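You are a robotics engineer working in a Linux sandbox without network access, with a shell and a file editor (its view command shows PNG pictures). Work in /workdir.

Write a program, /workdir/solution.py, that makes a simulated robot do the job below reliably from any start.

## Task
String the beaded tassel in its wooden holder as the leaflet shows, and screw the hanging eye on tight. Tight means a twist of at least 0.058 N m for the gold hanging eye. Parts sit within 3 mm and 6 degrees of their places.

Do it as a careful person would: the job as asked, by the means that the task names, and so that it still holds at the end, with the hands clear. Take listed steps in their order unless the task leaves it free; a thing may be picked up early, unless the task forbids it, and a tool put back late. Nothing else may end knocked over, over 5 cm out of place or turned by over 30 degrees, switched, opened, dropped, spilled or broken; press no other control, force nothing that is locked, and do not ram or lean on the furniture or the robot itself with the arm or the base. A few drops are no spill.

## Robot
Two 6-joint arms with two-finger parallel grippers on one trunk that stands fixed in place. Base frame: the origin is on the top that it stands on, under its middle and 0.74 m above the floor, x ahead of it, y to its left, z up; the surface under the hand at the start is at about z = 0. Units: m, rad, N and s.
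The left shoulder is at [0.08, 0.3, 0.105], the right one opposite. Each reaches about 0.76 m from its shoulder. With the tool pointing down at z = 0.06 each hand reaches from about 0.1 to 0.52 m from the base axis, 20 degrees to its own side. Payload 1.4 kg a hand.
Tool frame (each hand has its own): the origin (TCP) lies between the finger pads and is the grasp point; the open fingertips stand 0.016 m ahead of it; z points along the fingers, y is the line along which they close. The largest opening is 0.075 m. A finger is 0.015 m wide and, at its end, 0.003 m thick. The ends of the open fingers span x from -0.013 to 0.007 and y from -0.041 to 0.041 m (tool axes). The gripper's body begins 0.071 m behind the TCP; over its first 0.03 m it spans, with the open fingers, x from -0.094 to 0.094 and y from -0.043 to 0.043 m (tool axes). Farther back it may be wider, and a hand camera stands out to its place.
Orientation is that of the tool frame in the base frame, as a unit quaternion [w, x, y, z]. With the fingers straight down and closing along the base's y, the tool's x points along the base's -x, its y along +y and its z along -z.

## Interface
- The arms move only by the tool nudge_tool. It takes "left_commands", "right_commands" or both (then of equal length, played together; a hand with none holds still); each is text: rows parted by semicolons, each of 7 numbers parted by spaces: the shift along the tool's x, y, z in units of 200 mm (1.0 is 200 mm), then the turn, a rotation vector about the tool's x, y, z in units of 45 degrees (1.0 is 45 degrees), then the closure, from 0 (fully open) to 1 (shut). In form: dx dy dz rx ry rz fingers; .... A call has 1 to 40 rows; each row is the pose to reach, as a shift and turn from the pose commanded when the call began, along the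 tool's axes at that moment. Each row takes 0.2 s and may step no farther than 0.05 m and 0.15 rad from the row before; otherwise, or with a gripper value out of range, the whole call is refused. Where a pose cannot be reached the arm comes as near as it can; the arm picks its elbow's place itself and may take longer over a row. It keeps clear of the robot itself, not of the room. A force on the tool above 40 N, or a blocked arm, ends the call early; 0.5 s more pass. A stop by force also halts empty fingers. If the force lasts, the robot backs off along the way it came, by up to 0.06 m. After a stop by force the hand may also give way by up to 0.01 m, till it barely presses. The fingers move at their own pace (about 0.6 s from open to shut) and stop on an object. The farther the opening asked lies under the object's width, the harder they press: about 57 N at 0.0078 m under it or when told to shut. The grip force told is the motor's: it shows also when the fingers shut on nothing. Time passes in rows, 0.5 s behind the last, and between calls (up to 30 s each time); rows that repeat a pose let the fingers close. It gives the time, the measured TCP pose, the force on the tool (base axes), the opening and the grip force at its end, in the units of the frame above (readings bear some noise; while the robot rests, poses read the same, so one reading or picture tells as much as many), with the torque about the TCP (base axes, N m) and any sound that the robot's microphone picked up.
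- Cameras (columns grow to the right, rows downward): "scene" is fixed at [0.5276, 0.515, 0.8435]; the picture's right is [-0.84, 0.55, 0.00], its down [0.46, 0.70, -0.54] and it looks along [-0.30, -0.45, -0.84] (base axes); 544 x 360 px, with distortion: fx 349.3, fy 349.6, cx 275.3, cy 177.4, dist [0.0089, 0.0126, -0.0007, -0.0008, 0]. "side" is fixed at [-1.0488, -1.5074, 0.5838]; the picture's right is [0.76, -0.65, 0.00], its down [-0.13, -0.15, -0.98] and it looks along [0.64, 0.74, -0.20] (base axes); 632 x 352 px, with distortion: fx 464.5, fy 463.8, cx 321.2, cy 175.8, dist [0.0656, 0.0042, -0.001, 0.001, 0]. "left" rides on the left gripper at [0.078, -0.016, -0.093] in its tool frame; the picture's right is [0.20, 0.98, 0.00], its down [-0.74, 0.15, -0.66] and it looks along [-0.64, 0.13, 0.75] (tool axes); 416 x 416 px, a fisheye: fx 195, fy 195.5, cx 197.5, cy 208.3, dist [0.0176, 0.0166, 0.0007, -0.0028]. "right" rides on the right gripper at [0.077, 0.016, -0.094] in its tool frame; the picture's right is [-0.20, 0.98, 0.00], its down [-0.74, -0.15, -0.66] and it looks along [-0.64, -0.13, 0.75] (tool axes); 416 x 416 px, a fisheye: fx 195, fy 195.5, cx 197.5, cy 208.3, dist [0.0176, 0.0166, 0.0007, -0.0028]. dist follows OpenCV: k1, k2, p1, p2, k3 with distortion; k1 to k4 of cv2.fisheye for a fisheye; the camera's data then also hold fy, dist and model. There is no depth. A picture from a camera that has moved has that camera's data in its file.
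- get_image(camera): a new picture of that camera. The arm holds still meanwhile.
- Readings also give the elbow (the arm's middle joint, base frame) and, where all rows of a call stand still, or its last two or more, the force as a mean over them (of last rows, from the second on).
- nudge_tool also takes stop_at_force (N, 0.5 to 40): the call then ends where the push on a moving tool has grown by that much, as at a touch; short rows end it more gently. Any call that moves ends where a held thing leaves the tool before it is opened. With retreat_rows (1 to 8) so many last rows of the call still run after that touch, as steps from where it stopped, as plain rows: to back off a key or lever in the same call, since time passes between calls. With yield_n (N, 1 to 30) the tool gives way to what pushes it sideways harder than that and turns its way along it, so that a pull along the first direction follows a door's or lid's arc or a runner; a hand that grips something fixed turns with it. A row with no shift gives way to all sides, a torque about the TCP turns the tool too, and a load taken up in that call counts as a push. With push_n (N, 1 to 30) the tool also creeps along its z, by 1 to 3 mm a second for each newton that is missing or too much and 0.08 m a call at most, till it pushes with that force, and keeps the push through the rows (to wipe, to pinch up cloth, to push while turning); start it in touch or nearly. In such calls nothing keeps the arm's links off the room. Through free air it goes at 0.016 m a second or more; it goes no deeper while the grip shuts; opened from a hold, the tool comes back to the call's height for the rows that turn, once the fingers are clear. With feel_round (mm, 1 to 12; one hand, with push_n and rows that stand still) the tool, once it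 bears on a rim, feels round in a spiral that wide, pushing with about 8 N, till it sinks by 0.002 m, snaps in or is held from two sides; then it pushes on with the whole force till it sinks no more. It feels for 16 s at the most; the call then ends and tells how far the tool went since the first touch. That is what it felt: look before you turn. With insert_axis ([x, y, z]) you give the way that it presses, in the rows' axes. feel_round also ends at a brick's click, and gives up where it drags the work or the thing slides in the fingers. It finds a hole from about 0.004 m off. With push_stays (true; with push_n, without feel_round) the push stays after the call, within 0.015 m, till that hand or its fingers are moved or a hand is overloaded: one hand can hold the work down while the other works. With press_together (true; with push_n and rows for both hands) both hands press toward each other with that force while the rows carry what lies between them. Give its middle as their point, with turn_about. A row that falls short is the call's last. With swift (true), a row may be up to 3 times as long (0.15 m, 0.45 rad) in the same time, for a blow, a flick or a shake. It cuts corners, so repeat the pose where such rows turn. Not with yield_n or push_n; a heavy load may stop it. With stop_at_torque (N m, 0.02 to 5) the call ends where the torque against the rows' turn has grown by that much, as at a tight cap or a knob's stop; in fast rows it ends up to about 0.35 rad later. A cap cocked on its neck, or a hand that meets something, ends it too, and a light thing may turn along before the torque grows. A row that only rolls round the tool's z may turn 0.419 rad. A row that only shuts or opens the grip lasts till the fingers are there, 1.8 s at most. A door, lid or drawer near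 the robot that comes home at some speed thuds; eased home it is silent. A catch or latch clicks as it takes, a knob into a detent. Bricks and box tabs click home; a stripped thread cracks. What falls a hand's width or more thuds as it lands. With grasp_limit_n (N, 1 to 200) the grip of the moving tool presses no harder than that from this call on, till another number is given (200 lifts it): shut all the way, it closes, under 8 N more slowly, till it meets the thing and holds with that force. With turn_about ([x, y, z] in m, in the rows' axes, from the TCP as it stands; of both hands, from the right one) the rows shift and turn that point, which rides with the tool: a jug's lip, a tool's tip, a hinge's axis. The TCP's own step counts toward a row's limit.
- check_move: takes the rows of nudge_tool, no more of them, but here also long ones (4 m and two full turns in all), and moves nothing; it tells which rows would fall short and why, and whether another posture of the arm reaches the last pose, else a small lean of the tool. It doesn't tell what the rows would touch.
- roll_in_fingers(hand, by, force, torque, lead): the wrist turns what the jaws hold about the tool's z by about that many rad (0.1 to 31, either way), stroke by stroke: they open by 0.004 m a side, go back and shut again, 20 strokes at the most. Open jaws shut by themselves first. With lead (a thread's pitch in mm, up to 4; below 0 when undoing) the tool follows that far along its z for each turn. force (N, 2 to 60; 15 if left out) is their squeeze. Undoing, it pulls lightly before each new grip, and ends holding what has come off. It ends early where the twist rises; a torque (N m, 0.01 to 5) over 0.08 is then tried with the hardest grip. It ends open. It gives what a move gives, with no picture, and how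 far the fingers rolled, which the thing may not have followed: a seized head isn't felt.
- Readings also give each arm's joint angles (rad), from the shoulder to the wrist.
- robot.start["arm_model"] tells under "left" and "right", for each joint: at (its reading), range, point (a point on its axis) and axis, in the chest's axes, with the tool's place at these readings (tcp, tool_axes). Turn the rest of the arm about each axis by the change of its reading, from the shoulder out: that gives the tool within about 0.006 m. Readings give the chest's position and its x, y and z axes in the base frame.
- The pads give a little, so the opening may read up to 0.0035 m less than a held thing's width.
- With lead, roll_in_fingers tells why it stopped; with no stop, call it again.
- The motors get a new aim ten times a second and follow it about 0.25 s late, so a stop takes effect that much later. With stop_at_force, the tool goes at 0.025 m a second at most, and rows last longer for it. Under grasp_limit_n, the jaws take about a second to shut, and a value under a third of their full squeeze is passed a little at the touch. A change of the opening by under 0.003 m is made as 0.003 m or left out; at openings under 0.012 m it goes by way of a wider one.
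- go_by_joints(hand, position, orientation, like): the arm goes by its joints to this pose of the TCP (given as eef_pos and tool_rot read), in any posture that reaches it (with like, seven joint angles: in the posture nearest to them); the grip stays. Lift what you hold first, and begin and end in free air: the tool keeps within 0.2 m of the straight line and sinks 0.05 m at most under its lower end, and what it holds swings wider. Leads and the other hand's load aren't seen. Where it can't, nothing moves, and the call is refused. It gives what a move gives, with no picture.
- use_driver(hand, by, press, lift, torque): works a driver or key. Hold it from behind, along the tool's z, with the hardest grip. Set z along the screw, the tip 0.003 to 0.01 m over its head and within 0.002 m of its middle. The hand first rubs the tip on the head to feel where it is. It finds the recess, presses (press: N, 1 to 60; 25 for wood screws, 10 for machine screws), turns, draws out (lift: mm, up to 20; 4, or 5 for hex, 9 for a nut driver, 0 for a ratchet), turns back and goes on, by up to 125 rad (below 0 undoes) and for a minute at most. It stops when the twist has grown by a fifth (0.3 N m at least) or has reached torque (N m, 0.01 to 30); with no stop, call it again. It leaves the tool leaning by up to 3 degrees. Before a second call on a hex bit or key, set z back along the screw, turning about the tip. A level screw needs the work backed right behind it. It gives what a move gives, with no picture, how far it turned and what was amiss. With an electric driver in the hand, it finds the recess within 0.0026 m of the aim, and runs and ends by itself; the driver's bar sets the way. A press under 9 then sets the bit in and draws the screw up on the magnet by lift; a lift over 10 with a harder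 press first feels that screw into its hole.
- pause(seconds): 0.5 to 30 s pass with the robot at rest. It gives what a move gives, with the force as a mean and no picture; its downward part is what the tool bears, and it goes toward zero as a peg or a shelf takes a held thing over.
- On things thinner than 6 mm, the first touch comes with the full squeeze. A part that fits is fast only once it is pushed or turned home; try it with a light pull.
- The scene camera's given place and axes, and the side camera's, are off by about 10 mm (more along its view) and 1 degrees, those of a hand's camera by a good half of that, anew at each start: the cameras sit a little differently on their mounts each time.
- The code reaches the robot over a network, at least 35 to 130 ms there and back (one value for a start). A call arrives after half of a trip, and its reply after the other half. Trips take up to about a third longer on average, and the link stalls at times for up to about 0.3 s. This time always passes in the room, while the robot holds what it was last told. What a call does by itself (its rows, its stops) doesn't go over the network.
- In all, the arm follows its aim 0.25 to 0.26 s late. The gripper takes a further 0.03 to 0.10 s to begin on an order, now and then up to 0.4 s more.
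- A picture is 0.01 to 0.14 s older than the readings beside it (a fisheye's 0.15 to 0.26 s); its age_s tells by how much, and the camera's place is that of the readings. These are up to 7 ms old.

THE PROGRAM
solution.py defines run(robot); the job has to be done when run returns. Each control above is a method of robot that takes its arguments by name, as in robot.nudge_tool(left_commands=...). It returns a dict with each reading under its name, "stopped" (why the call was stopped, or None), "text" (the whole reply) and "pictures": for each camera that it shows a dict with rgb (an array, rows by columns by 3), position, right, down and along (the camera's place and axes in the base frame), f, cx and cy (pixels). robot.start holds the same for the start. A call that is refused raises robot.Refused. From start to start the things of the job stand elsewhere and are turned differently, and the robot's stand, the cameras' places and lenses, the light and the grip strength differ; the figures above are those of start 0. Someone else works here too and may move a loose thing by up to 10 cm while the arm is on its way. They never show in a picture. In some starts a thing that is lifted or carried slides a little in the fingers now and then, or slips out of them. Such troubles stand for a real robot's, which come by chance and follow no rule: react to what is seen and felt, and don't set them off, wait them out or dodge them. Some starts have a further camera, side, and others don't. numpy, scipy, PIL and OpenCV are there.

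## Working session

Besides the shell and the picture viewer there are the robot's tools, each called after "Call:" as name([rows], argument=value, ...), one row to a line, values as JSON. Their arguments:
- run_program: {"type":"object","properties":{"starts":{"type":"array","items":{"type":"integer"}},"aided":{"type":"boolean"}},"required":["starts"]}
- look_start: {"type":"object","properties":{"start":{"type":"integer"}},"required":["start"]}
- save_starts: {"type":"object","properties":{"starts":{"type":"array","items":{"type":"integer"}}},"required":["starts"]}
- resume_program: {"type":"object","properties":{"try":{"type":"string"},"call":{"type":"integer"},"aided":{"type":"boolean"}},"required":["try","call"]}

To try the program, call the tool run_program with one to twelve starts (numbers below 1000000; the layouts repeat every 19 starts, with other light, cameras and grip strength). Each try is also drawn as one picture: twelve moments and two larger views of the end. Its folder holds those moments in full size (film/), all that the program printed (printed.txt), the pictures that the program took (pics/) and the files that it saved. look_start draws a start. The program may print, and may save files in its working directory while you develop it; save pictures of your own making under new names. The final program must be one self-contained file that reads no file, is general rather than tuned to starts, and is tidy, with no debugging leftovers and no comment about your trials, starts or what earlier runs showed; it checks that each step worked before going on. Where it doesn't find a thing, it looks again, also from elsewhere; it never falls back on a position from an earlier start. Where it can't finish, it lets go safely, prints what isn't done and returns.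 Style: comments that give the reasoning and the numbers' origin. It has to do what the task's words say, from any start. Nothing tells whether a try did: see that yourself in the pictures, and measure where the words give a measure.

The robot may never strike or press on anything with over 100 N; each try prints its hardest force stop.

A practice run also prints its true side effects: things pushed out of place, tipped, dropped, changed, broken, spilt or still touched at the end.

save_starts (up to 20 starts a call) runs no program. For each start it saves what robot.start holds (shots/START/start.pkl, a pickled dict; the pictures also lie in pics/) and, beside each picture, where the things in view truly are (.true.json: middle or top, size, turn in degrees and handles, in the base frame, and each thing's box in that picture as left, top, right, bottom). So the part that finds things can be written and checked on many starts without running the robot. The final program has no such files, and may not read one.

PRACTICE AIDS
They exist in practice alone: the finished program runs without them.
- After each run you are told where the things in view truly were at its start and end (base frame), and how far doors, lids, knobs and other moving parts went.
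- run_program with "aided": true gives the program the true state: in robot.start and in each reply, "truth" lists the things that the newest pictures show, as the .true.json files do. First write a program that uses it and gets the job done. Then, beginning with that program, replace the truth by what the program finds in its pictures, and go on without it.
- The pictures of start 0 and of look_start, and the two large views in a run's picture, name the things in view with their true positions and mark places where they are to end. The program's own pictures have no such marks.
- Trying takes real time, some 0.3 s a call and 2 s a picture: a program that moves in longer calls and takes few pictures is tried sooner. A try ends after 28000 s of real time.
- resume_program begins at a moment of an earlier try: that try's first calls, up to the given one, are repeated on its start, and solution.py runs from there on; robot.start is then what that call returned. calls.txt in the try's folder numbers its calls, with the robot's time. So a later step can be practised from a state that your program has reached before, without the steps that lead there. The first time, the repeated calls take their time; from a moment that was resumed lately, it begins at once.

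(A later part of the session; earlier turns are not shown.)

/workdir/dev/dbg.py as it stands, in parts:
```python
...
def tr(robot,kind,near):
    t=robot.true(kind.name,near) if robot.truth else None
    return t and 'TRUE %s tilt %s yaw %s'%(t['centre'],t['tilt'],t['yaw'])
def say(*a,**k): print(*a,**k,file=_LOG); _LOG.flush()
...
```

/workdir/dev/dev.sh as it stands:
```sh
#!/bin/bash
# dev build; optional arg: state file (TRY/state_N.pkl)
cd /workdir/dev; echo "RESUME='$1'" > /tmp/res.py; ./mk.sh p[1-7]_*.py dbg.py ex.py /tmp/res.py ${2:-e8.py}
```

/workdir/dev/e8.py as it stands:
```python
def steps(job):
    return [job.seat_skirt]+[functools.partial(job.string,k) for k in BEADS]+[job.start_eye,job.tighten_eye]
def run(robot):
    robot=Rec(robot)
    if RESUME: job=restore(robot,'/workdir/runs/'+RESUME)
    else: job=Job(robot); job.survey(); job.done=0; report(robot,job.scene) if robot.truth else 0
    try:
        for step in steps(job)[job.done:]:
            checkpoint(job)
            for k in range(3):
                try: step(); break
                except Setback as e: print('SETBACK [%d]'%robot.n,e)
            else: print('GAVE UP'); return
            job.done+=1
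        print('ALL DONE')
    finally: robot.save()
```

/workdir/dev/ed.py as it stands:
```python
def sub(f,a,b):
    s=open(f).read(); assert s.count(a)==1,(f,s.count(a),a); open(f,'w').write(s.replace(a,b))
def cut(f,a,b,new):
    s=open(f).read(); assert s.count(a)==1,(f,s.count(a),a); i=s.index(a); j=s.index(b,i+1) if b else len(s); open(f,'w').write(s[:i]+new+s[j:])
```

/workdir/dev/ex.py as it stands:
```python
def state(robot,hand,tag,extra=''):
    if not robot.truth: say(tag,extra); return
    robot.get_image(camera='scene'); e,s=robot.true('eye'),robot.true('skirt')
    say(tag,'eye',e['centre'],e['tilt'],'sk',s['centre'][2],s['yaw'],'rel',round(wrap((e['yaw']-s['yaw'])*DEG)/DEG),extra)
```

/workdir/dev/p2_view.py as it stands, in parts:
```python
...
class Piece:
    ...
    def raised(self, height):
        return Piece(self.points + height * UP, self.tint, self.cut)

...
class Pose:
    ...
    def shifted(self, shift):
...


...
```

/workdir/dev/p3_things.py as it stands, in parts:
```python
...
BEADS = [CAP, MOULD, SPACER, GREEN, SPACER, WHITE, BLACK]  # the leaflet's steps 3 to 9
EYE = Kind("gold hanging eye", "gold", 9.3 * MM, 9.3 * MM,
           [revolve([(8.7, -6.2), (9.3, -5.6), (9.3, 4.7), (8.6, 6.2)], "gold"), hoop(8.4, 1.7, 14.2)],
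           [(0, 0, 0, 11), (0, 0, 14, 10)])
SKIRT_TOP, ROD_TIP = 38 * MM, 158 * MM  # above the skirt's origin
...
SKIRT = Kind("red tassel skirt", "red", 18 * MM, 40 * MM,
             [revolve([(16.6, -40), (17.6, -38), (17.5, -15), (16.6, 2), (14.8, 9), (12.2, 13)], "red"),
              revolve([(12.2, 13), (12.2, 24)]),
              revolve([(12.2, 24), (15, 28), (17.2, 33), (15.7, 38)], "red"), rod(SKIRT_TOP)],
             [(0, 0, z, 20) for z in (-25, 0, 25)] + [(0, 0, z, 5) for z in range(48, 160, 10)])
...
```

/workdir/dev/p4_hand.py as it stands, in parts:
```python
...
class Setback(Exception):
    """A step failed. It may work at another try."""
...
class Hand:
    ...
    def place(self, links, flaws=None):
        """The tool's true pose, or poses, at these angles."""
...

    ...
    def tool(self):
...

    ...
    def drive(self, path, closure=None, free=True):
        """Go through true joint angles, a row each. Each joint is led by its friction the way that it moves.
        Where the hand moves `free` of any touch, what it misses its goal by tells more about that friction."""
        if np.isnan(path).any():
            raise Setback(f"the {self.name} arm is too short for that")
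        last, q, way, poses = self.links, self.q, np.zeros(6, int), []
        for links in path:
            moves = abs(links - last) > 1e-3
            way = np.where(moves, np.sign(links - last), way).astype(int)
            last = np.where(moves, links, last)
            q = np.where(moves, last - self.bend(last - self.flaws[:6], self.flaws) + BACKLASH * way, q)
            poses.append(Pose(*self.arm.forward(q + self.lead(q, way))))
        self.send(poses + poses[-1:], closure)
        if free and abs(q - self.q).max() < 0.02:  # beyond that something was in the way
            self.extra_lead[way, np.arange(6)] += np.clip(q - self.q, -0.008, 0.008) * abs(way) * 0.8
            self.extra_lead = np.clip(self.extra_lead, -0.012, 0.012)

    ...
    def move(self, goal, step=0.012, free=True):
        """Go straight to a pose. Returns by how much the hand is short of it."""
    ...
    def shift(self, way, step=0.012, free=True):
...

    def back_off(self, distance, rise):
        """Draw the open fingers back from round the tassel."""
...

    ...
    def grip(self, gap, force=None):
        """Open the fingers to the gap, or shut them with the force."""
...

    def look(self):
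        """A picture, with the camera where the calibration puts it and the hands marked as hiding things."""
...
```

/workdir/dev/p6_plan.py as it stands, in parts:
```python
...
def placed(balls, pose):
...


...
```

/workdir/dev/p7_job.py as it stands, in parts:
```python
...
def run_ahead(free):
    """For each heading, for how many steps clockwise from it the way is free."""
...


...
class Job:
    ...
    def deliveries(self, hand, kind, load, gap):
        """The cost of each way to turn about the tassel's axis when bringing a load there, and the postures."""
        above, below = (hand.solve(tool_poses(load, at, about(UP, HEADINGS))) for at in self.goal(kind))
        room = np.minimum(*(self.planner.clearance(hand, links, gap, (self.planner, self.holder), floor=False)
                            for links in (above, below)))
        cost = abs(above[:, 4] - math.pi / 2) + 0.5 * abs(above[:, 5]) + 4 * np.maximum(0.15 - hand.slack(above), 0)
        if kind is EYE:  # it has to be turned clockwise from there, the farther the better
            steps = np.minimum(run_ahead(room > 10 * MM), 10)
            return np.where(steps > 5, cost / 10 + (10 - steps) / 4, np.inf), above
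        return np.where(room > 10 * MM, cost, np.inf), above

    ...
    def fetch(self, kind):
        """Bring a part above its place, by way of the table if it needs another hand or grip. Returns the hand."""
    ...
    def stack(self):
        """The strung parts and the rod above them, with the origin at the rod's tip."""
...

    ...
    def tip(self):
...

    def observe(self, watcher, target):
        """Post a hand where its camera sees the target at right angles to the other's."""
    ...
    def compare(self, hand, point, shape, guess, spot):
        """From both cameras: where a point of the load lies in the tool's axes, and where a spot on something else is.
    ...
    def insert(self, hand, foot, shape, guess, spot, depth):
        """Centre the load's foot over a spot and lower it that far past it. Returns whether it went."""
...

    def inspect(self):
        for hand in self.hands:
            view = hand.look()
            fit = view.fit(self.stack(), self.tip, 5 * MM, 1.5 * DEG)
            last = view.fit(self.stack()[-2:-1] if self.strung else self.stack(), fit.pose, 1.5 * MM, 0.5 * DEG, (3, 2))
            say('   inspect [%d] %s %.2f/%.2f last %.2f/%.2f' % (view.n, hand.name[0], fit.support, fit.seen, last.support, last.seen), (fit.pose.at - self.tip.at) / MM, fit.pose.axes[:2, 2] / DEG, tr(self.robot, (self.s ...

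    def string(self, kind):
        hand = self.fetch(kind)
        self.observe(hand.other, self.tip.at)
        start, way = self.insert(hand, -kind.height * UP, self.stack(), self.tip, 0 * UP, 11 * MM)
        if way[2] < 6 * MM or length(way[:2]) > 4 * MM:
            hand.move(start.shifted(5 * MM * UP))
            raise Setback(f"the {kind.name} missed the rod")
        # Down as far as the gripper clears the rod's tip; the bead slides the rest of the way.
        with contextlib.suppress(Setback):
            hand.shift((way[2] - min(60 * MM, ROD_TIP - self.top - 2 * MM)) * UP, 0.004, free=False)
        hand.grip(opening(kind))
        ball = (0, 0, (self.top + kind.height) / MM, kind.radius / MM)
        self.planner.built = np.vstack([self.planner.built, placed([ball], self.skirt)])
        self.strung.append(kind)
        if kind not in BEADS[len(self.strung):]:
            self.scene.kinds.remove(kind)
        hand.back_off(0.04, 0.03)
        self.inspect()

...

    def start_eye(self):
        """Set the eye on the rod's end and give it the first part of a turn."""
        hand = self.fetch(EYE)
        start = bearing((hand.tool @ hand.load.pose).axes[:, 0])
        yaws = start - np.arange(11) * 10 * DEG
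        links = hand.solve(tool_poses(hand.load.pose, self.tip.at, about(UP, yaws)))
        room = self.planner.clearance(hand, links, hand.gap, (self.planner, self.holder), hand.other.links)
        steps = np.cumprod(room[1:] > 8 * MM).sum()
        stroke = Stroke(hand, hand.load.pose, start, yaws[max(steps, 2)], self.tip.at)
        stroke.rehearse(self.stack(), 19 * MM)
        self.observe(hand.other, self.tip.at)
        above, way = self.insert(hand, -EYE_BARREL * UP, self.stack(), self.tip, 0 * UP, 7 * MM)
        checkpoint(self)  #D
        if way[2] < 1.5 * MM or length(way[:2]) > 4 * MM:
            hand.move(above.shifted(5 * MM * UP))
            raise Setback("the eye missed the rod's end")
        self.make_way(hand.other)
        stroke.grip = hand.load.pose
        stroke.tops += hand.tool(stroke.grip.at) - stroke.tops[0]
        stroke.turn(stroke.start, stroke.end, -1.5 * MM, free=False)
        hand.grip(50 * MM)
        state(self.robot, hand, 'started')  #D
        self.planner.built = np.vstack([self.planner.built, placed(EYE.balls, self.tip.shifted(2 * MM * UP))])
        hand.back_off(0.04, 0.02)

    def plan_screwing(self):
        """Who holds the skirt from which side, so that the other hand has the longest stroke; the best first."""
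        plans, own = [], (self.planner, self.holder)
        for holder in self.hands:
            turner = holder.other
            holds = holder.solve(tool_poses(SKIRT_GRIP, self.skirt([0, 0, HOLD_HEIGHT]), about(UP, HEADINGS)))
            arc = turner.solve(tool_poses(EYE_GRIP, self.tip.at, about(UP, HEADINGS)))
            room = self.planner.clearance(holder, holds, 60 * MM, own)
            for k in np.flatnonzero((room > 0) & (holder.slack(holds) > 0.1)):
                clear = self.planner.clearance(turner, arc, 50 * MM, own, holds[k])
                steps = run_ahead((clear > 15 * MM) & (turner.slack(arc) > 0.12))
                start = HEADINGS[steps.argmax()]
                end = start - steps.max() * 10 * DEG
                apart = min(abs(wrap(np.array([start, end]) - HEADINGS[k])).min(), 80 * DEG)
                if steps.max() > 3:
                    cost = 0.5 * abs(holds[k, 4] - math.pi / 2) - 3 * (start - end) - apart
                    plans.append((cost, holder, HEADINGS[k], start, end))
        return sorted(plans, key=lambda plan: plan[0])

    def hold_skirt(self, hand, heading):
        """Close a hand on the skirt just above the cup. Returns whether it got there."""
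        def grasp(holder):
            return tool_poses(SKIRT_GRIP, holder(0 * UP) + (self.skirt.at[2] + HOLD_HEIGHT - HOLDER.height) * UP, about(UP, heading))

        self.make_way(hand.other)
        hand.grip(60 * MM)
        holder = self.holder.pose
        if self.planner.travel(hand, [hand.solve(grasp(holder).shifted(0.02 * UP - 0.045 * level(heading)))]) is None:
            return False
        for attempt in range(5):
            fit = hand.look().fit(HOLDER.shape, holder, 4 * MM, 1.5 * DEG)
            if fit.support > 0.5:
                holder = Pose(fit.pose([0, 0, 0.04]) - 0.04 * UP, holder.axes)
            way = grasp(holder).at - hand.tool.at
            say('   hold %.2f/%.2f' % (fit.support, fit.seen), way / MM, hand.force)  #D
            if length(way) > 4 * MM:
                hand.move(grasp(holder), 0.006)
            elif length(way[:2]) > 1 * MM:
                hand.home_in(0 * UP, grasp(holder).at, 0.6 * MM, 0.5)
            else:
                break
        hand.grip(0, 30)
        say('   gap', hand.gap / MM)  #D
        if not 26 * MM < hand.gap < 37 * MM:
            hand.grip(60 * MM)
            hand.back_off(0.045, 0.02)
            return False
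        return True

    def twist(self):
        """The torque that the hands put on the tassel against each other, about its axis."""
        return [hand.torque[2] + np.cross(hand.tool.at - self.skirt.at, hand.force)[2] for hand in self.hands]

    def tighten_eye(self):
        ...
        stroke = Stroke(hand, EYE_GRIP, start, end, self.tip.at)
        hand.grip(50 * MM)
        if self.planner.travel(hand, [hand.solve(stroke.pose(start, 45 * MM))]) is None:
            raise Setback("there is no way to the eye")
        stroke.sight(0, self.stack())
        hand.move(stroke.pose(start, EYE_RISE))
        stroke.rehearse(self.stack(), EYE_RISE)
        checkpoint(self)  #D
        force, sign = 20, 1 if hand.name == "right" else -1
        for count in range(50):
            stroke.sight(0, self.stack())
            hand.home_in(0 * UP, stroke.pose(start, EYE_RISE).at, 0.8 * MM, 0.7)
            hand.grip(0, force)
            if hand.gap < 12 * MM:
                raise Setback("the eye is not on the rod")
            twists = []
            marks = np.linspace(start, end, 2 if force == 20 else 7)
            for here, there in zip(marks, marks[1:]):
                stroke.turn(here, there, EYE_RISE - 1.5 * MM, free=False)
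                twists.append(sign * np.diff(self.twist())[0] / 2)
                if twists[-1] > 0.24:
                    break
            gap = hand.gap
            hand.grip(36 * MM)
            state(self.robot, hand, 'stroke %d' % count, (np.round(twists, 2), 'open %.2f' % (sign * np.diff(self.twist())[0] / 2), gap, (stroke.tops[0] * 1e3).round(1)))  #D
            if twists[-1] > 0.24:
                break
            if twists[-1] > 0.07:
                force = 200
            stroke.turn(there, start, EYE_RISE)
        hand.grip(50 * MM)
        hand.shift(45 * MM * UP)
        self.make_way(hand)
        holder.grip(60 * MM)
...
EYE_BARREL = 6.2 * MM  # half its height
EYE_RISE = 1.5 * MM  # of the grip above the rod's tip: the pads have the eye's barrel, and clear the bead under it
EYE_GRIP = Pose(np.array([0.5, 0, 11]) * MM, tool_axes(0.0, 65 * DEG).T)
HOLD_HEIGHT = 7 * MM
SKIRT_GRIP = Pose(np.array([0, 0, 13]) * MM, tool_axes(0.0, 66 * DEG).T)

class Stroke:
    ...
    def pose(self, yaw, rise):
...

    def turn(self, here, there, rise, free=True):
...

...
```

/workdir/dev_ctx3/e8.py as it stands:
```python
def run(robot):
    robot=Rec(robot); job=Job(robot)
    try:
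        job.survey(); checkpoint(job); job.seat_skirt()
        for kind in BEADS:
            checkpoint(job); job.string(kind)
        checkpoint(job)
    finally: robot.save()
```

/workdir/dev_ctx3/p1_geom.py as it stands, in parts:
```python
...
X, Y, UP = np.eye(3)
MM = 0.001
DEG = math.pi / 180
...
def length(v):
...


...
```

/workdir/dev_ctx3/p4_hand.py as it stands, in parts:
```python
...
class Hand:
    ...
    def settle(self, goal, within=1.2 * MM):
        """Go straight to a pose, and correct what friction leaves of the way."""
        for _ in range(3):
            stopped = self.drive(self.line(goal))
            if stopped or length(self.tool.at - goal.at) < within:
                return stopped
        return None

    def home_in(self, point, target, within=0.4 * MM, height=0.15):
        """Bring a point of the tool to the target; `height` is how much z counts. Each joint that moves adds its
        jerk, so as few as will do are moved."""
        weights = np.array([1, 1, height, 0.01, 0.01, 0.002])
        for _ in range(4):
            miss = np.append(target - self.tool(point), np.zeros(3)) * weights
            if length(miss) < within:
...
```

```bash
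cd /workdir/dev; cat ed.py; cat mk.sh; sed -n 1,60p dv.py; grep -v "^    " ../runs/027_start0/log.txt | cut -c1-170 | tail -32
```

```text
def sub(f,a,b):
    s=open(f).read(); assert s.count(a)==1,(f,s.count(a),a); open(f,'w').write(s.replace(a,b))
def cut(f,a,b,new):
    s=open(f).read(); assert s.count(a)==1,(f,s.count(a),a); i=s.index(a); j=s.index(b,i+1) if b else len(s); open(f,'w').write(s[:i]+new+s[j:])
#!/bin/bash
cd /workdir/dev; cat "$@" > ../solution.py; python3 -m py_compile ../solution.py
import glob,json,pickle,os,sys
for _f in sorted(glob.glob('/workdir/dev/p[0-9]_*.py')): exec(compile(open(_f).read(),_f,'exec'))
from cam import sheet,crop,plot
from PIL import Image
from scipy.optimize import least_squares
np.set_printoptions(precision=2,suppress=True,linewidth=190)
def pic(path):
    path=path[:-4] if path.endswith('.png') else path
    d=json.load(open(path+'.json')); d['rgb']=np.array(Image.open(path+'.png').convert('RGB')); return d
def show(v,items,centre=None,half=40,scale=5,gain=130):
    """items: list of (shape,pose) or arrays of points"""
    im=(np.clip(v.image*gain/255,0,1)**0.8*255).astype(np.uint8)
    if centre is None: centre=v.project(items[0][1].at)
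    elif len(centre)==3: centre=v.project(np.array(centre))
    out=crop(im,centre[0],centre[1],half,scale); cols=[(0,255,255),(255,0,255),(0,255,0),(255,128,0)]
    for k,it in enumerate(items):
        if isinstance(it,tuple):
            sh=[Piece(p.points,p.tint or 'black',p.cut) for p in it[0]]
            P=it[1](v.outline(sh,it[1])[0])
        else: P=np.atleast_2d(it)
        if not len(P): continue
        vis=v.visible(P)
        for u,ok in zip((v.project(P)-centre+half)*scale-0.5,vis):
            if abs(u).max()<5000: cv2.circle(out,tuple(np.round(u*4).astype(int)),4 if ok else 0,cols[k%4] if ok else (255,255,0),-1,cv2.LINE_AA,2)
    return out
def load_run(run):
    d=pickle.load(open(glob.glob(f'/workdir/runs/{run}*/log.pkl')[0],'rb')); return d
import types,time
def replay(run,nominal=True):
    """hands and views of a logged run"""
    d=load_run(run); rb=types.SimpleNamespace(start=d['start']); H={h:Hand(rb,h) for h in('left','right')}; H['left'].other,H['right'].other=H['right'],H['left']; views=[]
    for e in d['log']:
        h=H[e['cam']]; o=h.other; h.q,h.play,h.gap,o.q,o.play,o.gap=(e[k] for k in('q','play','gap','oq','oplay','ogap')); h.mount=Pose(*e['mount'])
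        if not nominal: h.flaws,o.flaws=e['flaws'],e['oflaws']
        rb.get_image=lambda camera:{'pictures':{camera:e['pic']}}; v=h.look(); v.e=e; v.n=e['n']; v.tool=h.tool; views.append(v)
    return d,list(H.values()),views
def report(T,scene):
    for th in scene.things:
        if th.gone: continue
        c=[t for t in T if t['name']==th.kind.name]; off=th.pose([0,0,0.009]) if th.kind is EYE else th.pose.at
        e=min(((off-t['centre'])[:2]*1e3 for t in c),key=length) if c else th.pose.at[:2]*1e3
        print('  %s n%d w%.1f %s'%(th.kind.name.split()[-1 if 'bead' not in th.kind.name else 0],len(th.sightings),th.worth,np.round(e,1)),end=';')
    print()
def load_state(path):
    path=glob.glob('/workdir/runs/'+path.replace('/','*/state_')+'.pkl')[0]
    class U(pickle.Unpickler):
        def persistent_load(s,p): return {'kind':lambda:next(k for k in KINDS if k.name==p[1]),'robot':lambda:None,'class':lambda:globals()[p[1]],'none':lambda:None}[p[0]]()
    return U(open(path,'rb')).load()
say=print
stroke 2 eye [0.318, 0.049, 0.218] 1 sk 0.107 -14.0 rel -176 (array([0.05]), 'open 0.00', 0.0187, array([322.1,  54.5, 206.5]))
stroke 3 eye [0.318, 0.051, 0.217] 0 sk 0.107 -45.0 rel 95 (array([0.04]), 'open 0.00', 0.0182, array([323.2,  56.1, 206. ]))
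stroke 4 eye [0.318, 0.049, 0.217] 1 sk 0.107 -60.0 rel -8 (array([0.02]), 'open 0.03', 0.0182, array([321.9,  56.4, 205.2]))
stroke 5 eye [0.317, 0.049, 0.217] 1 sk 0.107 -70.0 rel -116 (array([0.05]), 'open 0.03', 0.0186, array([322.1,  55.9, 206.3]))
   sight 0 0.70/0.83 [ 0.15  1.09 -0.71] [2.16 0.06]
stroke 6 eye [0.318, 0.051, 0.217] 0 sk 0.107 -77.0 rel 132 (array([0.06]), 'open 0.02', 0.0182, array([322.3,  57. , 205.5]))
stroke 7 eye [0.318, 0.05, 0.216] 0 sk 0.107 -95.0 rel 31 (array([0.06]), 'open 0.01', 0.0182, array([322. ,  58. , 206.4]))
   sight 0 0.74/0.83 [ 2.7  -1.37 -0.67] [3.57 0.54]
stroke 8 eye [0.318, 0.051, 0.216] 0 sk 0.107 -124.0 rel -57 (array([0.06]), 'open -0.01', 0.0185, array([324.7,  56.6, 205.7]))
stroke 9 eye [0.318, 0.051, 0.216] 0 sk 0.107 -131.0 rel -167 (array([0.03]), 'open -0.01', 0.0179, array([324.1,  57.1, 205.5]))
   sight 0 0.75/0.84 [-1.87  1.18  0.21] [2.31 0.71]
stroke 10 eye [0.318, 0.051, 0.216] 0 sk 0.107 -142.0 rel 86 (array([0.02]), 'open -0.01', 0.0184, array([322.2,  58.3, 205.7]))
stroke 11 eye [0.318, 0.051, 0.216] 0 sk 0.107 -148.0 rel -26 (array([0.06]), 'open 0.04', 0.0182, array([323.7,  58.2, 206.3]))
   sight 0 0.68/0.83 [-0.52 -0.14 -0.43] [2.81 0.8 ]
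stroke 12 eye [0.317, 0.05, 0.215] 0 sk 0.107 -160.0 rel -132 (array([0.06]), 'open 0.01', 0.0182, array([323.2,  58.1, 205.8]))
stroke 13 eye [0.318, 0.048, 0.215] 1 sk 0.107 -169.0 rel 119 (array([0.05]), 'open -0.01', 0.0184, array([323. ,  56.9, 205.8]))
   sight 0 0.68/0.82 [ 0.15 -1.55  0.29] [ 2.28 -0.05]
stroke 14 eye [0.318, 0.049, 0.215] 1 sk 0.107 -179.0 rel 11 (array([0.04]), 'open 0.02', 0.0181, array([323.1,  55.4, 206.1]))
   sight 0 0.64/0.82 [ 0.48  1.44 -0.12] [3.03 0.55]
stroke 15 eye [0.318, 0.05, 0.215] 0 sk 0.107 176.0 rel -104 (array([0.07]), 'open 0.05', 0.0182, array([323.6,  56.8, 206. ]))
   sight 0 0.65/0.83 [-0.92 -0.32  1.1 ] [2.67 0.52]
stroke 16 eye [0.318, 0.049, 0.215] 1 sk 0.107 162.0 rel 153 (array([0.03, 0.02, 0.01, 0.06, 0.07, 0.06]), 'open -0.02', 0.0178, array([322.7,  56.5, 207.1]))
   sight 0 0.65/0.82 [ 0.25 -1.43 -0.53] [2.53 0.09]
stroke 17 eye [0.318, 0.049, 0.214] 1 sk 0.107 149.0 rel 50 (array([0.05, 0.04, 0.05, 0.06, 0.06, 0.09]), 'open -0.01', 0.0175, array([322.9,  55.1, 206.6]))
   sight 0 0.68/0.83 [-0.95  0.29 -0.41] [ 1.9  -0.22]
stroke 18 eye [0.319, 0.048, 0.214] 1 sk 0.107 138.0 rel -56 (array([0.02, 0.03, 0.04, 0.08, 0.04, 0.09]), 'open 0.03', 0.0179, array([322. ,  55.4, 206.2]))
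   sight 0 0.66/0.83 [ 0.29  0.59 -0.71] [ 2.38 -0.04]
stroke 19 eye [0.317, 0.049, 0.214] 1 sk 0.107 130.0 rel -168 (array([0.03, 0.06, 0.01, 0.05, 0.06, 0.06]), 'open 0.01', 0.0175, array([322.2,  56. , 205.4]))
   sight 0 0.70/0.84 [-1.77  0.91 -0.01] [1.73 0.08]
stroke 20 eye [0.318, 0.049, 0.214] 0 sk 0.107 129.0 rel 75 (array([0.02, 0.08, 0.1 , 0.12, 0.17, 0.21]), 'open 0.02', 0.0175, array([320.5,  56.9, 205.4]))
   sight 0 0.65/0.83 [0.93 0.38 0.52] [1.97 0.32]
stroke 21 eye [0.321, 0.05, 0.214] 1 sk 0.107 127.0 rel 8 (array([0.19, 0.23, 0.23, 0.31]), 'open 0.04', 0.0175, array([321.4,  57.3, 206. ]))
```

```bash
cd /workdir/dev; cat > /tmp/e.py <<'EOF'
from ed import *
f='p7_job.py'
sub(f,'''        if kind is EYE:  # it has to be turned clockwise from there, the farther the better
            steps = np.minimum(run_ahead(room > 10 * MM), 10)
            return np.where(steps > 5, cost / 10 + (10 - steps) / 4, np.inf), above
''','')
cut(f,'    def inspect(self):','    def string(self, kind):','''    def inspect(self):
        """Whether a camera sees the newest part in its place."""
        supports = []
        for hand in self.hands:
            view = hand.look()
            fit = view.fit(self.stack(), self.tip, 5 * MM, 1.5 * DEG)
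            last = view.fit(self.stack()[-2:-1] if self.strung else self.stack(), fit.pose, 1.5 * MM, 0.5 * DEG, (3, 2))
            supports.append(last.support * (last.seen > 0.3) * (fit.support > 0.5))
            nx = (BEADS + [EYE])[min(len(self.strung), 7)]; neg = view.fit([p.raised(self.top - ROD_TIP + nx.height) for p in nx.shape], fit.pose, 1.5 * MM, 0.5 * DEG, (3, 2))  #D
            say('   inspect [%d] %s %s %.2f/%.2f last %.2f/%.2f neg %.2f/%.2f' % (view.n, hand.name[0], (self.strung or [SKIRT])[-1].name.replace(' ', '_'), fit.support, fit.seen, last.support, last.seen, neg.support, neg.seen), (fit.pose.at - self.tip.at) / MM, fit.pose.axes[:2, 2] / DEG, tr(self.robot, (self.strung or [SKIRT])[-1], self.skirt.at))  #D
        return max(supports) > 0.45

''')
cut(f,'    def start_eye(self):','    def plan_screwing(self):','''    def set_eye(self):
        """Set the eye on the rod's end, and try with a light pull whether the thread has taken it."""
        hand = self.fetch(EYE)
        self.observe(hand.other, self.tip.at)
        foot = -EYE_BARREL * UP
        above, way = self.insert(hand, foot, self.stack(), self.tip, 0 * UP, 7 * MM)
        low = hand.tool
        hand.shift(16 * MM * UP, 0.004, free=False)
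        rise = hand.tool.at - low.at
        held, target = self.compare(hand, foot, self.stack(), self.tip.shifted(rise / 2), 0 * UP)
        apart = way - (target - hand.tool(held))
        say('  pull', rise / MM, 'way', way / MM, 'apart', apart / MM)  #D
        if length(way[:2]) > 4 * MM or apart[2] > rise[2] / 2:
            hand.move(above.shifted(5 * MM * UP))
            raise Setback("the eye missed the rod's end")
        hand.move(low.shifted(-1 * MM * UP), 0.004, free=False)
        hand.grip(50 * MM)
        state(self.robot, hand, 'eye set')  #D
        self.planner.built = np.vstack([self.planner.built, placed(EYE.balls, self.tip.shifted(2 * MM * UP))])
        hand.back_off(0.04, 0.02)

''')
cut(f,'        hand.grip(0, 30)\n','    def twist(self):','''        for _ in range(3):
            hand.grip(0, 40)
            say('   gap', hand.gap / MM)  #D
            if 26 * MM < hand.gap < 33 * MM:
                return True
            # Wider than the skirt's neck: the fingers have caught the loose cap above it.
            hand.grip(60 * MM)
            hand.back_off(3 * MM, -2 * MM)
        hand.back_off(0.045, 0.02)
        return False

''')
sub(f,'''        force, sign = 20, 1 if hand.name == "right" else -1
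''','''        force, stiff, sign = 20, 0, 1 if hand.name == "right" else -1
''')
sub(f,'''            if twists[-1] > 0.24:
                break
            if twists[-1] > 0.07:
                force = 200
            stroke.turn(there, start, EYE_RISE)
''','''            stiff = stiff + 1 if np.median(twists[-3:]) > 0.13 else 0
            if twists[-1] > 0.24 or stiff == 3:
                break
            if twists[-1] > 0.07:
                force = 200
            stroke.turn(there, start, EYE_RISE)
        else:
            raise Setback("the eye does not get tight")
''')
sub(f,'HOLD_HEIGHT = 7 * MM','HOLD_HEIGHT = 6 * MM')
sub(f,'SKIRT_GRIP = Pose(np.array([0, 0, 13])','SKIRT_GRIP = Pose(np.array([0, 0, 15])')
sub('p4_hand.py','* abs(way) * 0.8','* abs(way) * 0.5')
sub('e8.py','job.start_eye','job.set_eye')
EOF
python3 /tmp/e.py && ./dev.sh && echo ok
```

```text
Traceback (most recent call last):
  File "/tmp/e.py", line 1, in <module>
    from ed import *
ModuleNotFoundError: No module named 'ed'
```

Call:
run_program(starts=[1,2,3], aided=true)

```text
start 1: the program crashed; ended at 87 s after 687 calls; force stops 0; side effects: none; picture: runs/029_start1/film.png
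truly, at the start (base frame, m): red tassel skirt middle [0.204, 0.149, 0.099], turned 77.0 degrees; gold bell cap middle [0.464, 0.253, 0.008], turned -82.0 degrees; red cord mould middle [0.218, -0.098, 0.012], turned 6.0 degrees; gold spacer ring middle [0.31, 0.288, 0.005], turned 31.0 degrees; green bead middle [0.396, 0.053, 0.011], turned -106.0 degrees; gold spacer ring middle [0.351, 0.47, 0.005], turned -4.0 degrees; white bead middle [0.305, -0.039, 0.009], turned -142.0 degrees; black bead middle [0.361, 0.337, 0.008], turned 24.0 degrees; gold hanging eye middle [0.369, -0.096, 0.009], turned 115.0 degrees; beaded tassel leaflet middle [0.621, 0.148, 0.133], turned -85.0 degrees
truly, at the end (base frame, m): red tassel skirt middle [0.204, 0.149, 0.099], turned 77.0 degrees; gold bell cap middle [0.464, 0.253, 0.008], turned -82.0 degrees; red cord mould middle [0.218, -0.098, 0.012], turned 6.0 degrees; gold spacer ring middle [0.31, 0.288, 0.005], turned 31.0 degrees; green bead middle [0.396, 0.053, 0.011], turned -106.0 degrees; gold spacer ring middle [0.351, 0.47, 0.005], turned -4.0 degrees; white bead middle [0.305, -0.039, 0.009], turned -142.0 degrees; black bead middle [0.361, 0.337, 0.008], turned 24.0 degrees; gold hanging eye middle [0.369, -0.096, 0.009], turned 115.0 degrees; beaded tassel leaflet middle [0.621, 0.148, 0.133], turned -85.0 degrees
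Traceback (most recent call last):
  File "solution.py", line 1670, in run
    self.hold_skirt(hand,heading); base=hand.tool
    ~~~~~~~~~~~~~~~^^^^^^^^^^^^^^
  File "solution.py", line 1486, in hold_skirt
    hand.grip(60 * MM)
    ~~~~~~~~~^^^^^^^^^
  File "solution.py", line 683, in grip
    self.send([self.aim] * 3, float(np.clip(1 - gap / OPEN, 0, 1)), **options)
    ~~~~~~~~~^^^^^^^^^^^^^^^^^^^^^^^^^^^^^^^^^^^^^^^^^^^^^^^^^^^^^^^^^^^^^^^^^
  File "solution.py", line 604, in send
    raise Setback(f"the {self.name} arm stopped: {stopped}")
<run_path>.Setback: the right arm stopped: it fell short

start 2: the program crashed; ended at 80 s after 687 calls; force stops 0; side effects: none; picture: runs/029_start2/film.png
truly, at the start (base frame, m): red tassel skirt middle [0.184, -0.166, 0.099], turned -102.0 degrees; gold bell cap middle [0.36, 0.017, 0.008], turned -75.0 degrees; red cord mould middle [0.355, -0.077, 0.012], turned -47.0 degrees; gold spacer ring middle [0.167, -0.007, 0.005], turned -70.0 degrees; green bead middle [0.196, 0.201, 0.011], turned 154.0 degrees; gold spacer ring middle [0.335, 0.122, 0.005], turned 23.0 degrees; white bead middle [0.342, -0.143, 0.009], turned 173.0 degrees; black bead middle [0.419, 0.229, 0.008], turned 168.0 degrees; gold hanging eye middle [0.165, -0.075, 0.009], turned 6.0 degrees; beaded tassel leaflet middle [0.528, -0.027, 0.133], turned -93.0 degrees
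truly, at the end (base frame, m): red tassel skirt middle [0.184, -0.166, 0.099], turned -102.0 degrees; gold bell cap middle [0.36, 0.017, 0.008], turned -75.0 degrees; red cord mould middle [0.355, -0.077, 0.012], turned -47.0 degrees; gold spacer ring middle [0.167, -0.007, 0.005], turned -70.0 degrees; green bead middle [0.196, 0.201, 0.011], turned 154.0 degrees; gold spacer ring middle [0.335, 0.122, 0.005], turned 23.0 degrees; white bead middle [0.342, -0.143, 0.009], turned 173.0 degrees; black bead middle [0.419, 0.229, 0.008], turned 168.0 degrees; gold hanging eye middle [0.165, -0.075, 0.009], turned 6.0 degrees; beaded tassel leaflet middle [0.528, -0.027, 0.133], turned -93.0 degrees
Traceback (most recent call last):
  File "solution.py", line 1670, in run
    self.hold_skirt(hand,heading); base=hand.tool
    ~~~~~~~~~~~~~~~^^^^^^^^^^^^^^
  File "solution.py", line 1486, in hold_skirt
    hand.grip(60 * MM)
    ~~~~~~~~~^^^^^^^^^
  File "solution.py", line 683, in grip
    self.send([self.aim] * 3, float(np.clip(1 - gap / OPEN, 0, 1)), **options)
    ~~~~~~~~~^^^^^^^^^^^^^^^^^^^^^^^^^^^^^^^^^^^^^^^^^^^^^^^^^^^^^^^^^^^^^^^^^
  File "solution.py", line 604, in send
    raise Setback(f"the {self.name} arm stopped: {stopped}")
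<run_path>.Setback: the right arm stopped: it fell short

start 3: the program crashed; ended at 79 s after 687 calls; force stops 0; side effects: none; picture: runs/029_start3/film.png
truly, at the start (base frame, m): red tassel skirt middle [0.234, 0.039, 0.099], turned -72.0 degrees; gold bell cap middle [0.318, 0.077, 0.008], turned -23.0 degrees; red cord mould middle [0.467, 0.021, 0.012], turned 167.0 degrees; gold spacer ring middle [0.363, -0.305, 0.005], turned 135.0 degrees; green bead middle [0.291, -0.216, 0.011], turned 116.0 degrees; gold spacer ring middle [0.141, 0.104, 0.005], turned -139.0 degrees; white bead middle [0.248, -0.113, 0.009], turned 59.0 degrees; black bead middle [0.176, 0.16, 0.008], turned 9.0 degrees; gold hanging eye middle [0.403, -0.189, 0.009], turned -119.0 degrees; beaded tassel leaflet middle [0.648, -0.071, 0.133], turned -91.0 degrees
truly, at the end (base frame, m): red tassel skirt middle [0.234, 0.039, 0.099], turned -72.0 degrees; gold bell cap middle [0.318, 0.077, 0.008], turned -23.0 degrees; red cord mould middle [0.467, 0.021, 0.012], turned 167.0 degrees; gold spacer ring middle [0.363, -0.305, 0.005], turned 135.0 degrees; green bead middle [0.291, -0.216, 0.011], turned 116.0 degrees; gold spacer ring middle [0.141, 0.104, 0.005], turned -139.0 degrees; white bead middle [0.248, -0.113, 0.009], turned 59.0 degrees; black bead middle [0.176, 0.16, 0.008], turned 9.0 degrees; gold hanging eye middle [0.403, -0.189, 0.009], turned -119.0 degrees; beaded tassel leaflet middle [0.648, -0.071, 0.133], turned -91.0 degrees
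Traceback (most recent call last):
  File "solution.py", line 1670, in run
    self.hold_skirt(hand,heading); base=hand.tool
    ~~~~~~~~~~~~~~~^^^^^^^^^^^^^^
  File "solution.py", line 1486, in hold_skirt
    hand.grip(60 * MM)
    ~~~~~~~~~^^^^^^^^^
  File "solution.py", line 683, in grip
    self.send([self.aim] * 3, float(np.clip(1 - gap / OPEN, 0, 1)), **options)
    ~~~~~~~~~^^^^^^^^^^^^^^^^^^^^^^^^^^^^^^^^^^^^^^^^^^^^^^^^^^^^^^^^^^^^^^^^^
  File "solution.py", line 604, in send
    raise Setback(f"the {self.name} arm stopped: {stopped}")
<run_path>.Setback: the right arm stopped: it fell short
```

```bash
cd /workdir/dev; PYTHONPATH=. python3 /tmp/e.py && ./dev.sh && echo ok; tail -5 ../solution.py
```

```text
ok
                except Setback as e: print('SETBACK [%d]'%robot.n,e)
            else: print('GAVE UP'); return
            job.done+=1
        print('ALL DONE')
    finally: robot.save()
```

Call:
run_program(starts=[1,2,3], aided=true)

```text
start 1: the program ran to its end; ended at 541 s after 366 calls; force stops 0; side effects: tassel eye is still touched; picture: runs/030_start1/film.png
truly, at the start (base frame, m): red tassel skirt middle [0.204, 0.149, 0.099], turned 77.0 degrees; gold bell cap middle [0.464, 0.253, 0.008], turned -82.0 degrees; red cord mould middle [0.218, -0.098, 0.012], turned 6.0 degrees; gold spacer ring middle [0.31, 0.288, 0.005], turned 31.0 degrees; green bead middle [0.396, 0.053, 0.011], turned -106.0 degrees; gold spacer ring middle [0.351, 0.47, 0.005], turned -4.0 degrees; white bead middle [0.305, -0.039, 0.009], turned -142.0 degrees; black bead middle [0.361, 0.337, 0.008], turned 24.0 degrees; gold hanging eye middle [0.369, -0.096, 0.009], turned 115.0 degrees; beaded tassel leaflet middle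 [0.621, 0.148, 0.133], turned -85.0 degrees
truly, at the end (base frame, m): red tassel skirt middle [0.317, 0.155, 0.139], turned 84.0 degrees; gold bell cap middle [0.317, 0.154, 0.126], turned -103.0 degrees; red cord mould middle [0.318, 0.155, 0.146], turned 32.0 degrees; gold spacer ring middle [0.317, 0.155, 0.162], turned -5.0 degrees; green bead middle [0.317, 0.156, 0.177], turned -109.0 degrees; gold spacer ring middle [0.316, 0.156, 0.192], turned -54.0 degrees; white bead middle [0.315, 0.156, 0.205], turned -126.0 degrees; black bead middle [0.315, 0.156, 0.222], turned -19.0 degrees; gold hanging eye middle [0.314, 0.157, 0.25], turned 137.0 degrees; beaded tassel leaflet middle [0.621, 0.148, 0.133], turned -85.0 degrees
SETBACK [339] the right arm stopped: it fell short
the right arm stopped: it fell short
the right arm stopped: it fell short
the right arm stopped: it fell short
SETBACK [357] neither camera sees where the gold hanging eye goes
SETBACK [366] neither camera sees where the gold hanging eye goes
GAVE UP

start 2: the program ran to its end; ended at 165 s after 94 calls; force stops 0; side effects: tassel skirt is still touched; picture: runs/030_start2/film.png
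truly, at the start (base frame, m): red tassel skirt middle [0.184, -0.166, 0.099], turned -102.0 degrees; gold bell cap middle [0.36, 0.017, 0.008], turned -75.0 degrees; red cord mould middle [0.355, -0.077, 0.012], turned -47.0 degrees; gold spacer ring middle [0.167, -0.007, 0.005], turned -70.0 degrees; green bead middle [0.196, 0.201, 0.011], turned 154.0 degrees; gold spacer ring middle [0.335, 0.122, 0.005], turned 23.0 degrees; white bead middle [0.342, -0.143, 0.009], turned 173.0 degrees; black bead middle [0.419, 0.229, 0.008], turned 168.0 degrees; gold hanging eye middle [0.165, -0.075, 0.009], turned 6.0 degrees; beaded tassel leaflet middle [0.528, -0.027, 0.133], turned -93.0 degrees
truly, at the end (base frame, m): red tassel skirt middle [0.246, -0.037, 0.125], turned -77.0 degrees; gold bell cap middle [0.36, 0.017, 0.008], turned -75.0 degrees; red cord mould middle [0.355, -0.077, 0.012], turned -47.0 degrees; gold spacer ring middle [0.167, -0.007, 0.005], turned -70.0 degrees; green bead middle [0.196, 0.201, 0.011], turned 154.0 degrees; gold spacer ring middle [0.335, 0.122, 0.005], turned 23.0 degrees; white bead middle [0.342, -0.143, 0.009], turned 173.0 degrees; black bead middle [0.419, 0.229, 0.008], turned 168.0 degrees; gold hanging eye middle [0.165, -0.075, 0.009], turned 6.0 degrees; beaded tassel leaflet middle [0.528, -0.027, 0.133], turned -93.0 degrees
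SETBACK [54] the skirt caught on the holder's rim
SETBACK [74] the skirt caught on the holder's rim
SETBACK [94] the skirt caught on the holder's rim
GAVE UP

start 3: the program ran to its end; ended at 246 s after 147 calls; force stops 0; side effects: tassel cap is still touched; picture: runs/030_start3/film.png
truly, at the start (base frame, m): red tassel skirt middle [0.234, 0.039, 0.099], turned -72.0 degrees; gold bell cap middle [0.318, 0.077, 0.008], turned -23.0 degrees; red cord mould middle [0.467, 0.021, 0.012], turned 167.0 degrees; gold spacer ring middle [0.363, -0.305, 0.005], turned 135.0 degrees; green bead middle [0.291, -0.216, 0.011], turned 116.0 degrees; gold spacer ring middle [0.141, 0.104, 0.005], turned -139.0 degrees; white bead middle [0.248, -0.113, 0.009], turned 59.0 degrees; black bead middle [0.176, 0.16, 0.008], turned 9.0 degrees; gold hanging eye middle [0.403, -0.189, 0.009], turned -119.0 degrees; beaded tassel leaflet middle [0.648, -0.071, 0.133], turned -91.0 degrees
truly, at the end (base frame, m): red tassel skirt middle [0.317, -0.112, 0.027], turned -117.0 degrees; gold bell cap middle [0.316, -0.05, 0.229], turned -34.0 degrees; red cord mould middle [0.467, 0.021, 0.012], turned 167.0 degrees; gold spacer ring middle [0.363, -0.305, 0.005], turned 135.0 degrees; green bead middle [0.291, -0.216, 0.011], turned 116.0 degrees; gold spacer ring middle [0.141, 0.104, 0.005], turned -139.0 degrees; white bead middle [0.248, -0.113, 0.009], turned 59.0 degrees; black bead middle [0.176, 0.16, 0.008], turned 9.0 degrees; gold hanging eye middle [0.403, -0.189, 0.009], turned -119.0 degrees; beaded tassel leaflet middle [0.648, -0.071, 0.133], turned -91.0 degrees
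   [102] STOP stopped in row 5 (right hand): the held thing left the tool; the commanded pose is now the measured one
SETBACK [103] the gold bell cap slipped out of the right hand
SETBACK [138] neither camera sees where the gold bell cap goes
SETBACK [147] neither camera sees where the gold bell cap goes
GAVE UP
```

```bash
cd /workdir/runs; echo == 1; sed -n '/CHECKPOINT/h;$!d' 030_start1/log.txt; grep -n CHECKPOINT 030_start1/log.txt | tr '\n' ' '; awk '/^gold hanging eye/{f=1} f' 030_start1/log.txt | cut -c1-200 | head -40; echo == 2; cut -c1-200 030_start2/log.txt | head -48
```

```text
== 1
12:CHECKPOINT 30 t=77 28:CHECKPOINT 61 t=122 47:CHECKPOINT 96 t=168 63:CHECKPOINT 126 t=210 82:CHECKPOINT 162 t=258 98:CHECKPOINT 191 t=299 114:CHECKPOINT 223 t=344 133:CHECKPOINT 256 t=386 149:CHECKPOINT 292 t=433 gold hanging eye left cost 0.80 heading -156 lean -15
  seen-map [-2.55  0.32  0.  ] miss [0.17 0.57 1.29] [ 1.9 -4.6  0.5] gap 18.4
  relay [ 0.2  -0.02  0.01] 80.0 0.7138087590517169
gold hanging eye right cost 0.12 heading 80 lean -10
  seen-map [-0.59 -5.64  0.  ] miss [ 0.43 -0.7   1.4 ] [1.4 2.6 0.4] gap 18.4
  watcher -40 45 0.09 across 1.00
    [327] r load 1.00/0.38 [-0.7   0.2   6.76] fixed 0.77/0.83 [318.99 148.97 202.13] d [  5.73   0.85 -12.27]
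    fingers 1.00/1.00 [-1.05 -1.78  0.22]    [328] l load 0.64/0.60 [-3.4  -1.06  9.14] fixed 0.75/1.00 [310.77 148.03 203.28] d [ -4.04  -0.07 -13.56]
   way [  2.11  -3.69 -14.71] slid [-1.55  0.46  1.19] TRUE [0.314, 0.155, 0.234] tilt 1 yaw 139.0
    [333] r load 1.00/0.38 [-0.89  0.18  6.84] fixed 0.75/0.87 [317.71 148.84 202.13] d [ 2.18  4.06 -4.56]
    fingers 0.71/1.00 [-1.06 -0.82  0.9 ]    [334] l load 0.84/0.45 [-2.66 -1.19  7.61] fixed 0.75/1.00 [310.43 147.3  203.86] d [-5.86  3.14 -5.29]
   way [-0.81  0.17 -6.56] slid [-1.    0.55  0.44] TRUE [0.317, 0.151, 0.227] tilt 1 yaw 139.0
    [336] r load 0.62/0.39 [-5.36 -1.08 10.19] fixed 0.79/0.98 [318.23 148.22 201.41] d [-0.68  0.19  0.13]
    fingers 0.41/1.00 [0. 0. 0.]    [337] l load 0.88/0.41 [-3.13 -0.82  6.6 ] fixed 0.83/0.82 [311.28 147.53 204.24] d [-5.55  2.59  4.52]
   way [-0.3   0.3   1.34] slid [-1.67  0.04 -0.15] TRUE [0.317, 0.151, 0.218] tilt 1 yaw 139.0
   inserted [-0.22 -0.5  -4.12] [ 0.9 -0.5  1.9] [-0.3   0.3   1.34]
SETBACK [339] the right arm stopped: it fell short
the right arm stopped: it fell short
the right arm stopped: it fell short
the right arm stopped: it fell short
  watcher -30 45 0.09 across 0.97
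    [356] r load 0.57/0.38 [-3.95 -0.03  9.08] fixed 0.22/0.73 [322.19 151.63 202.88] d [  4.76  -1.22 -28.82]
    fingers 0.64/1.00 [-1.38  0.67  2.09]    [357] l load 0.83/0.53 [-2.39 -1.27  8.21] fixed 0.28/1.00 [309.87 153.79 212.02] d [ -7.26   1.59 -20.4 ]
SETBACK [357] neither camera sees where the gold hanging eye goes
  watcher -40 45 0.09 across 1.00
    [365] r load 0.67/0.39 [-3.86  0.09  8.89] fixed 0.29/0.74 [315.6  150.19 202.55] d [  1.86  -3.88 -28.54]
    fingers 0.00/0.00 [0. 0. 0.]    [366] l load 0.81/0.49 [-5.43 -1.23  7.09] fixed 0.25/1.00 [316.45 152.52 200.3 ] d [  2.39   0.53 -32.61]
SETBACK [366] neither camera sees where the gold hanging eye goes
GAVE UP
== 2
  wooden holder     n=8 w=7.2 [255.29  -1.36] 
  red cord mould    n=8 w=4.2 [343.17 -79.1 ] [-11.83  -2.1 ]
  gold bell cap     n=9 w=3.7 [349.18  15.53] [-10.82  -1.47]
  green bead        n=4 w=1.7 [183.96 201.92] [-12.04   0.92]
  gold hanging eye  n=6 w=2.3 [151.63 -69.19] [-12.51  -3.65]
  red tassel skirt  n=3 w=1.0 [ 171.45 -170.17] [-12.55  -4.17]
  gold spacer ring  n=6 w=2.3 [154.41  -7.57] [-12.59  -0.57]
  gold spacer ring  n=8 w=2.4 [324.29 121.11] [-10.71  -0.89]
  red cord mould    n=1 w=0.4 [ 197.91 -234.57] [-157.09 -157.57]
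  white bead        n=6 w=1.5 [ 330.68 -146.18] [-11.32  -3.18]
  black bead        n=6 w=1.7 [409.2  228.79] [-9.8  -0.21]
  black bead        n=1 w=0.2 [ 577.69 -123.63] [ 158.69 -352.63]
  red cord mould    n=1 w=0.1 [ 181.16 -265.83] [-173.84 -188.83]
CHECKPOINT 30 t=76
red tassel skirt right cost 0.08 heading 50 lean 20
  seen-map [4.33 4.2  0.  ] miss [-0.8  -0.82 -0.32] [-0.1  1.1  0.7] gap 3.3
  watcher -50 45 0.09 across 0.98
    [45] r load 0.49/0.67 [ 49.05  -4.92 111.71] fixed 0.89/0.81 [255.21  -1.42  37.7 ] d [  1.8   18.9  -13.68]
    fingers 0.00/0.00 [0. 0. 0.]    [46] l load 0.18/0.60 [ 27.5   -2.48 111.91] fixed 0.65/1.00 [260.49  -8.86  39.07] d [ -1.31  -9.15 -19.37]
   way [ -1.57   2.02 -14.46] slid [ 0.  0. -0.] TRUE [0.256, -0.023, 0.122] tilt 13 yaw -79.0
    [49] r load 0.47/0.69 [ 44.64  -4.88 117.2 ] fixed 0.83/0.82 [254.82  -1.64  38.09] d [-2.17  8.15 -0.92]
    fingers 0.00/0.00 [0. 0. 0.]    [50] l load 0.23/0.63 [ 29.04  -4.12 112.2 ] fixed 0.79/0.89 [259.33  -1.9   41.43] d [-0.97 -1.99 -7.65]
   way [-0.28  0.3  -6.27] slid [-0. -0.  0.] TRUE [0.254, -0.022, 0.113] tilt 14 yaw -80.0
    [52] r load 0.45/0.65 [ 39.04  -5.85 114.57] fixed 0.79/0.83 [255.61  -1.36  37.06] d [-11.44  -5.31   0.44]
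    fingers 0.00/0.00 [0. 0. 0.]    [53] l load 0.24/0.68 [ 35.74  -1.63 114.08] fixed 0.73/0.85 [262.79 -10.63  38.59] d [  0.16 -18.23   0.34]
   way [ -6.28 -10.11   0.42] slid [-0. -0. -0.] TRUE [0.254, -0.021, 0.108] tilt 16 yaw -80.0
   inserted [-2.25 -4.05 -8.81] [2.4 2.3 3.9] [ -6.28 -10.11   0.42]
SETBACK [54] the skirt caught on the holder's rim
  watcher -50 45 0.09 across 0.98
    [62] r load 0.46/0.66 [ 42.91  -5.75 113.76] fixed 0.77/0.82 [255.62  -0.1   37.41] d [ -3.09   9.58 -17.05]
    fingers 0.00/0.00 [0. 0. 0.]    [63] l load 0.24/0.59 [ 31.29  -2.49 112.81] fixed 0.69/1.00 [259.64  -9.01  39.11] d [ -0.92  -9.56 -20.32]
   way [ -1.06  -0.28 -17.12] slid [ 0. -0.  0.] TRUE [0.25, -0.028, 0.127] tilt 18 yaw -78.0
    [69] r load 0.40/0.63 [ 37.85  -5.99 113.47] fixed 0.80/0.81 [255.82  -0.96  37.5 ] d [-5.76  4.28 -8.02]
    fingers 0.00/0.00 [0. 0. 0.]    [70] l load 0.21/0.64 [ 32.51  -2.71 111.35] fixed 0.92/0.89 [257.79  -1.61  41.55] d [-1.07 -2.01 -7.8 ]
   way [-0.47 -0.46 -6.68] slid [-0.  0. -0.] TRUE [0.25, -0.027, 0.116] tilt 18 yaw -79.0
    [72] r load 0.41/0.65 [ 42.68  -6.16 112.63] fixed 0.78/0.82 [255.62  -1.03  37.38] d [-7.48  1.7   2.24]
    fingers 0.00/0.00 [0. 0. 0.]    [73] l load 0.23/0.67 [ 34.36  -2.93 112.65] fixed 0.86/0.85 [259.23  -2.75  40.83] d [-4.27 -8.8   2.58]
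   way [-4.53 -7.9   2.14] slid [-0.  0. -0.] TRUE [0.251, -0.026, 0.107] tilt 19 yaw -78.0
   inserted [-1.07 -3.08 -6.59] [2.6 2.7 4. ] [-4.53 -7.9   2.14]
SETBACK [74] the skirt caught on the holder's rim
  watcher -50 45 0.09 across 0.98
    [82] r load 0.28/0.61 [ 29.26  -3.42 112.04] fixed 0.78/0.83 [256.69  -2.87  36.6 ] d [ -6.37  -7.88 -23.09]
    fingers 0.00/0.00 [0. 0. 0.]    [83] l load 0.21/0.59 [ 31.61  -0.86 111.79] fixed 0.84/1.00 [258.92  -0.94  41.25] d [  0.09  -3.32 -17.88]
   way [ -0.51  -3.25 -17.69] slid [-0. -0. -0.] TRUE [0.249, -0.029, 0.128] tilt 20 yaw -78.0
    [89] r load 0.41/0.66 [ 41.36  -6.45 113.16] fixed 0.82/0.82 [256.64  -2.79  38.69] d [-3.78  9.35 -6.69]
    fingers 0.00/0.00 [0. 0. 0.]    [90] l load 0.23/0.63 [ 35.24   2.13 111.35] fixed 0.74/0.91 [261.93 -10.02  38.56] d [  9.19  -7.89 -10.59]
   way [ 0.24  0.74 -7.29] slid [-0. -0. -0.] TRUE [0.248, -0.034, 0.117] tilt 21 yaw -77.0
    [92] r load 0.40/0.64 [ 40.9   -6.88 112.14] fixed 0.78/0.82 [254.7   -1.82  37.88] d [-9.01  4.23  4.32]
```

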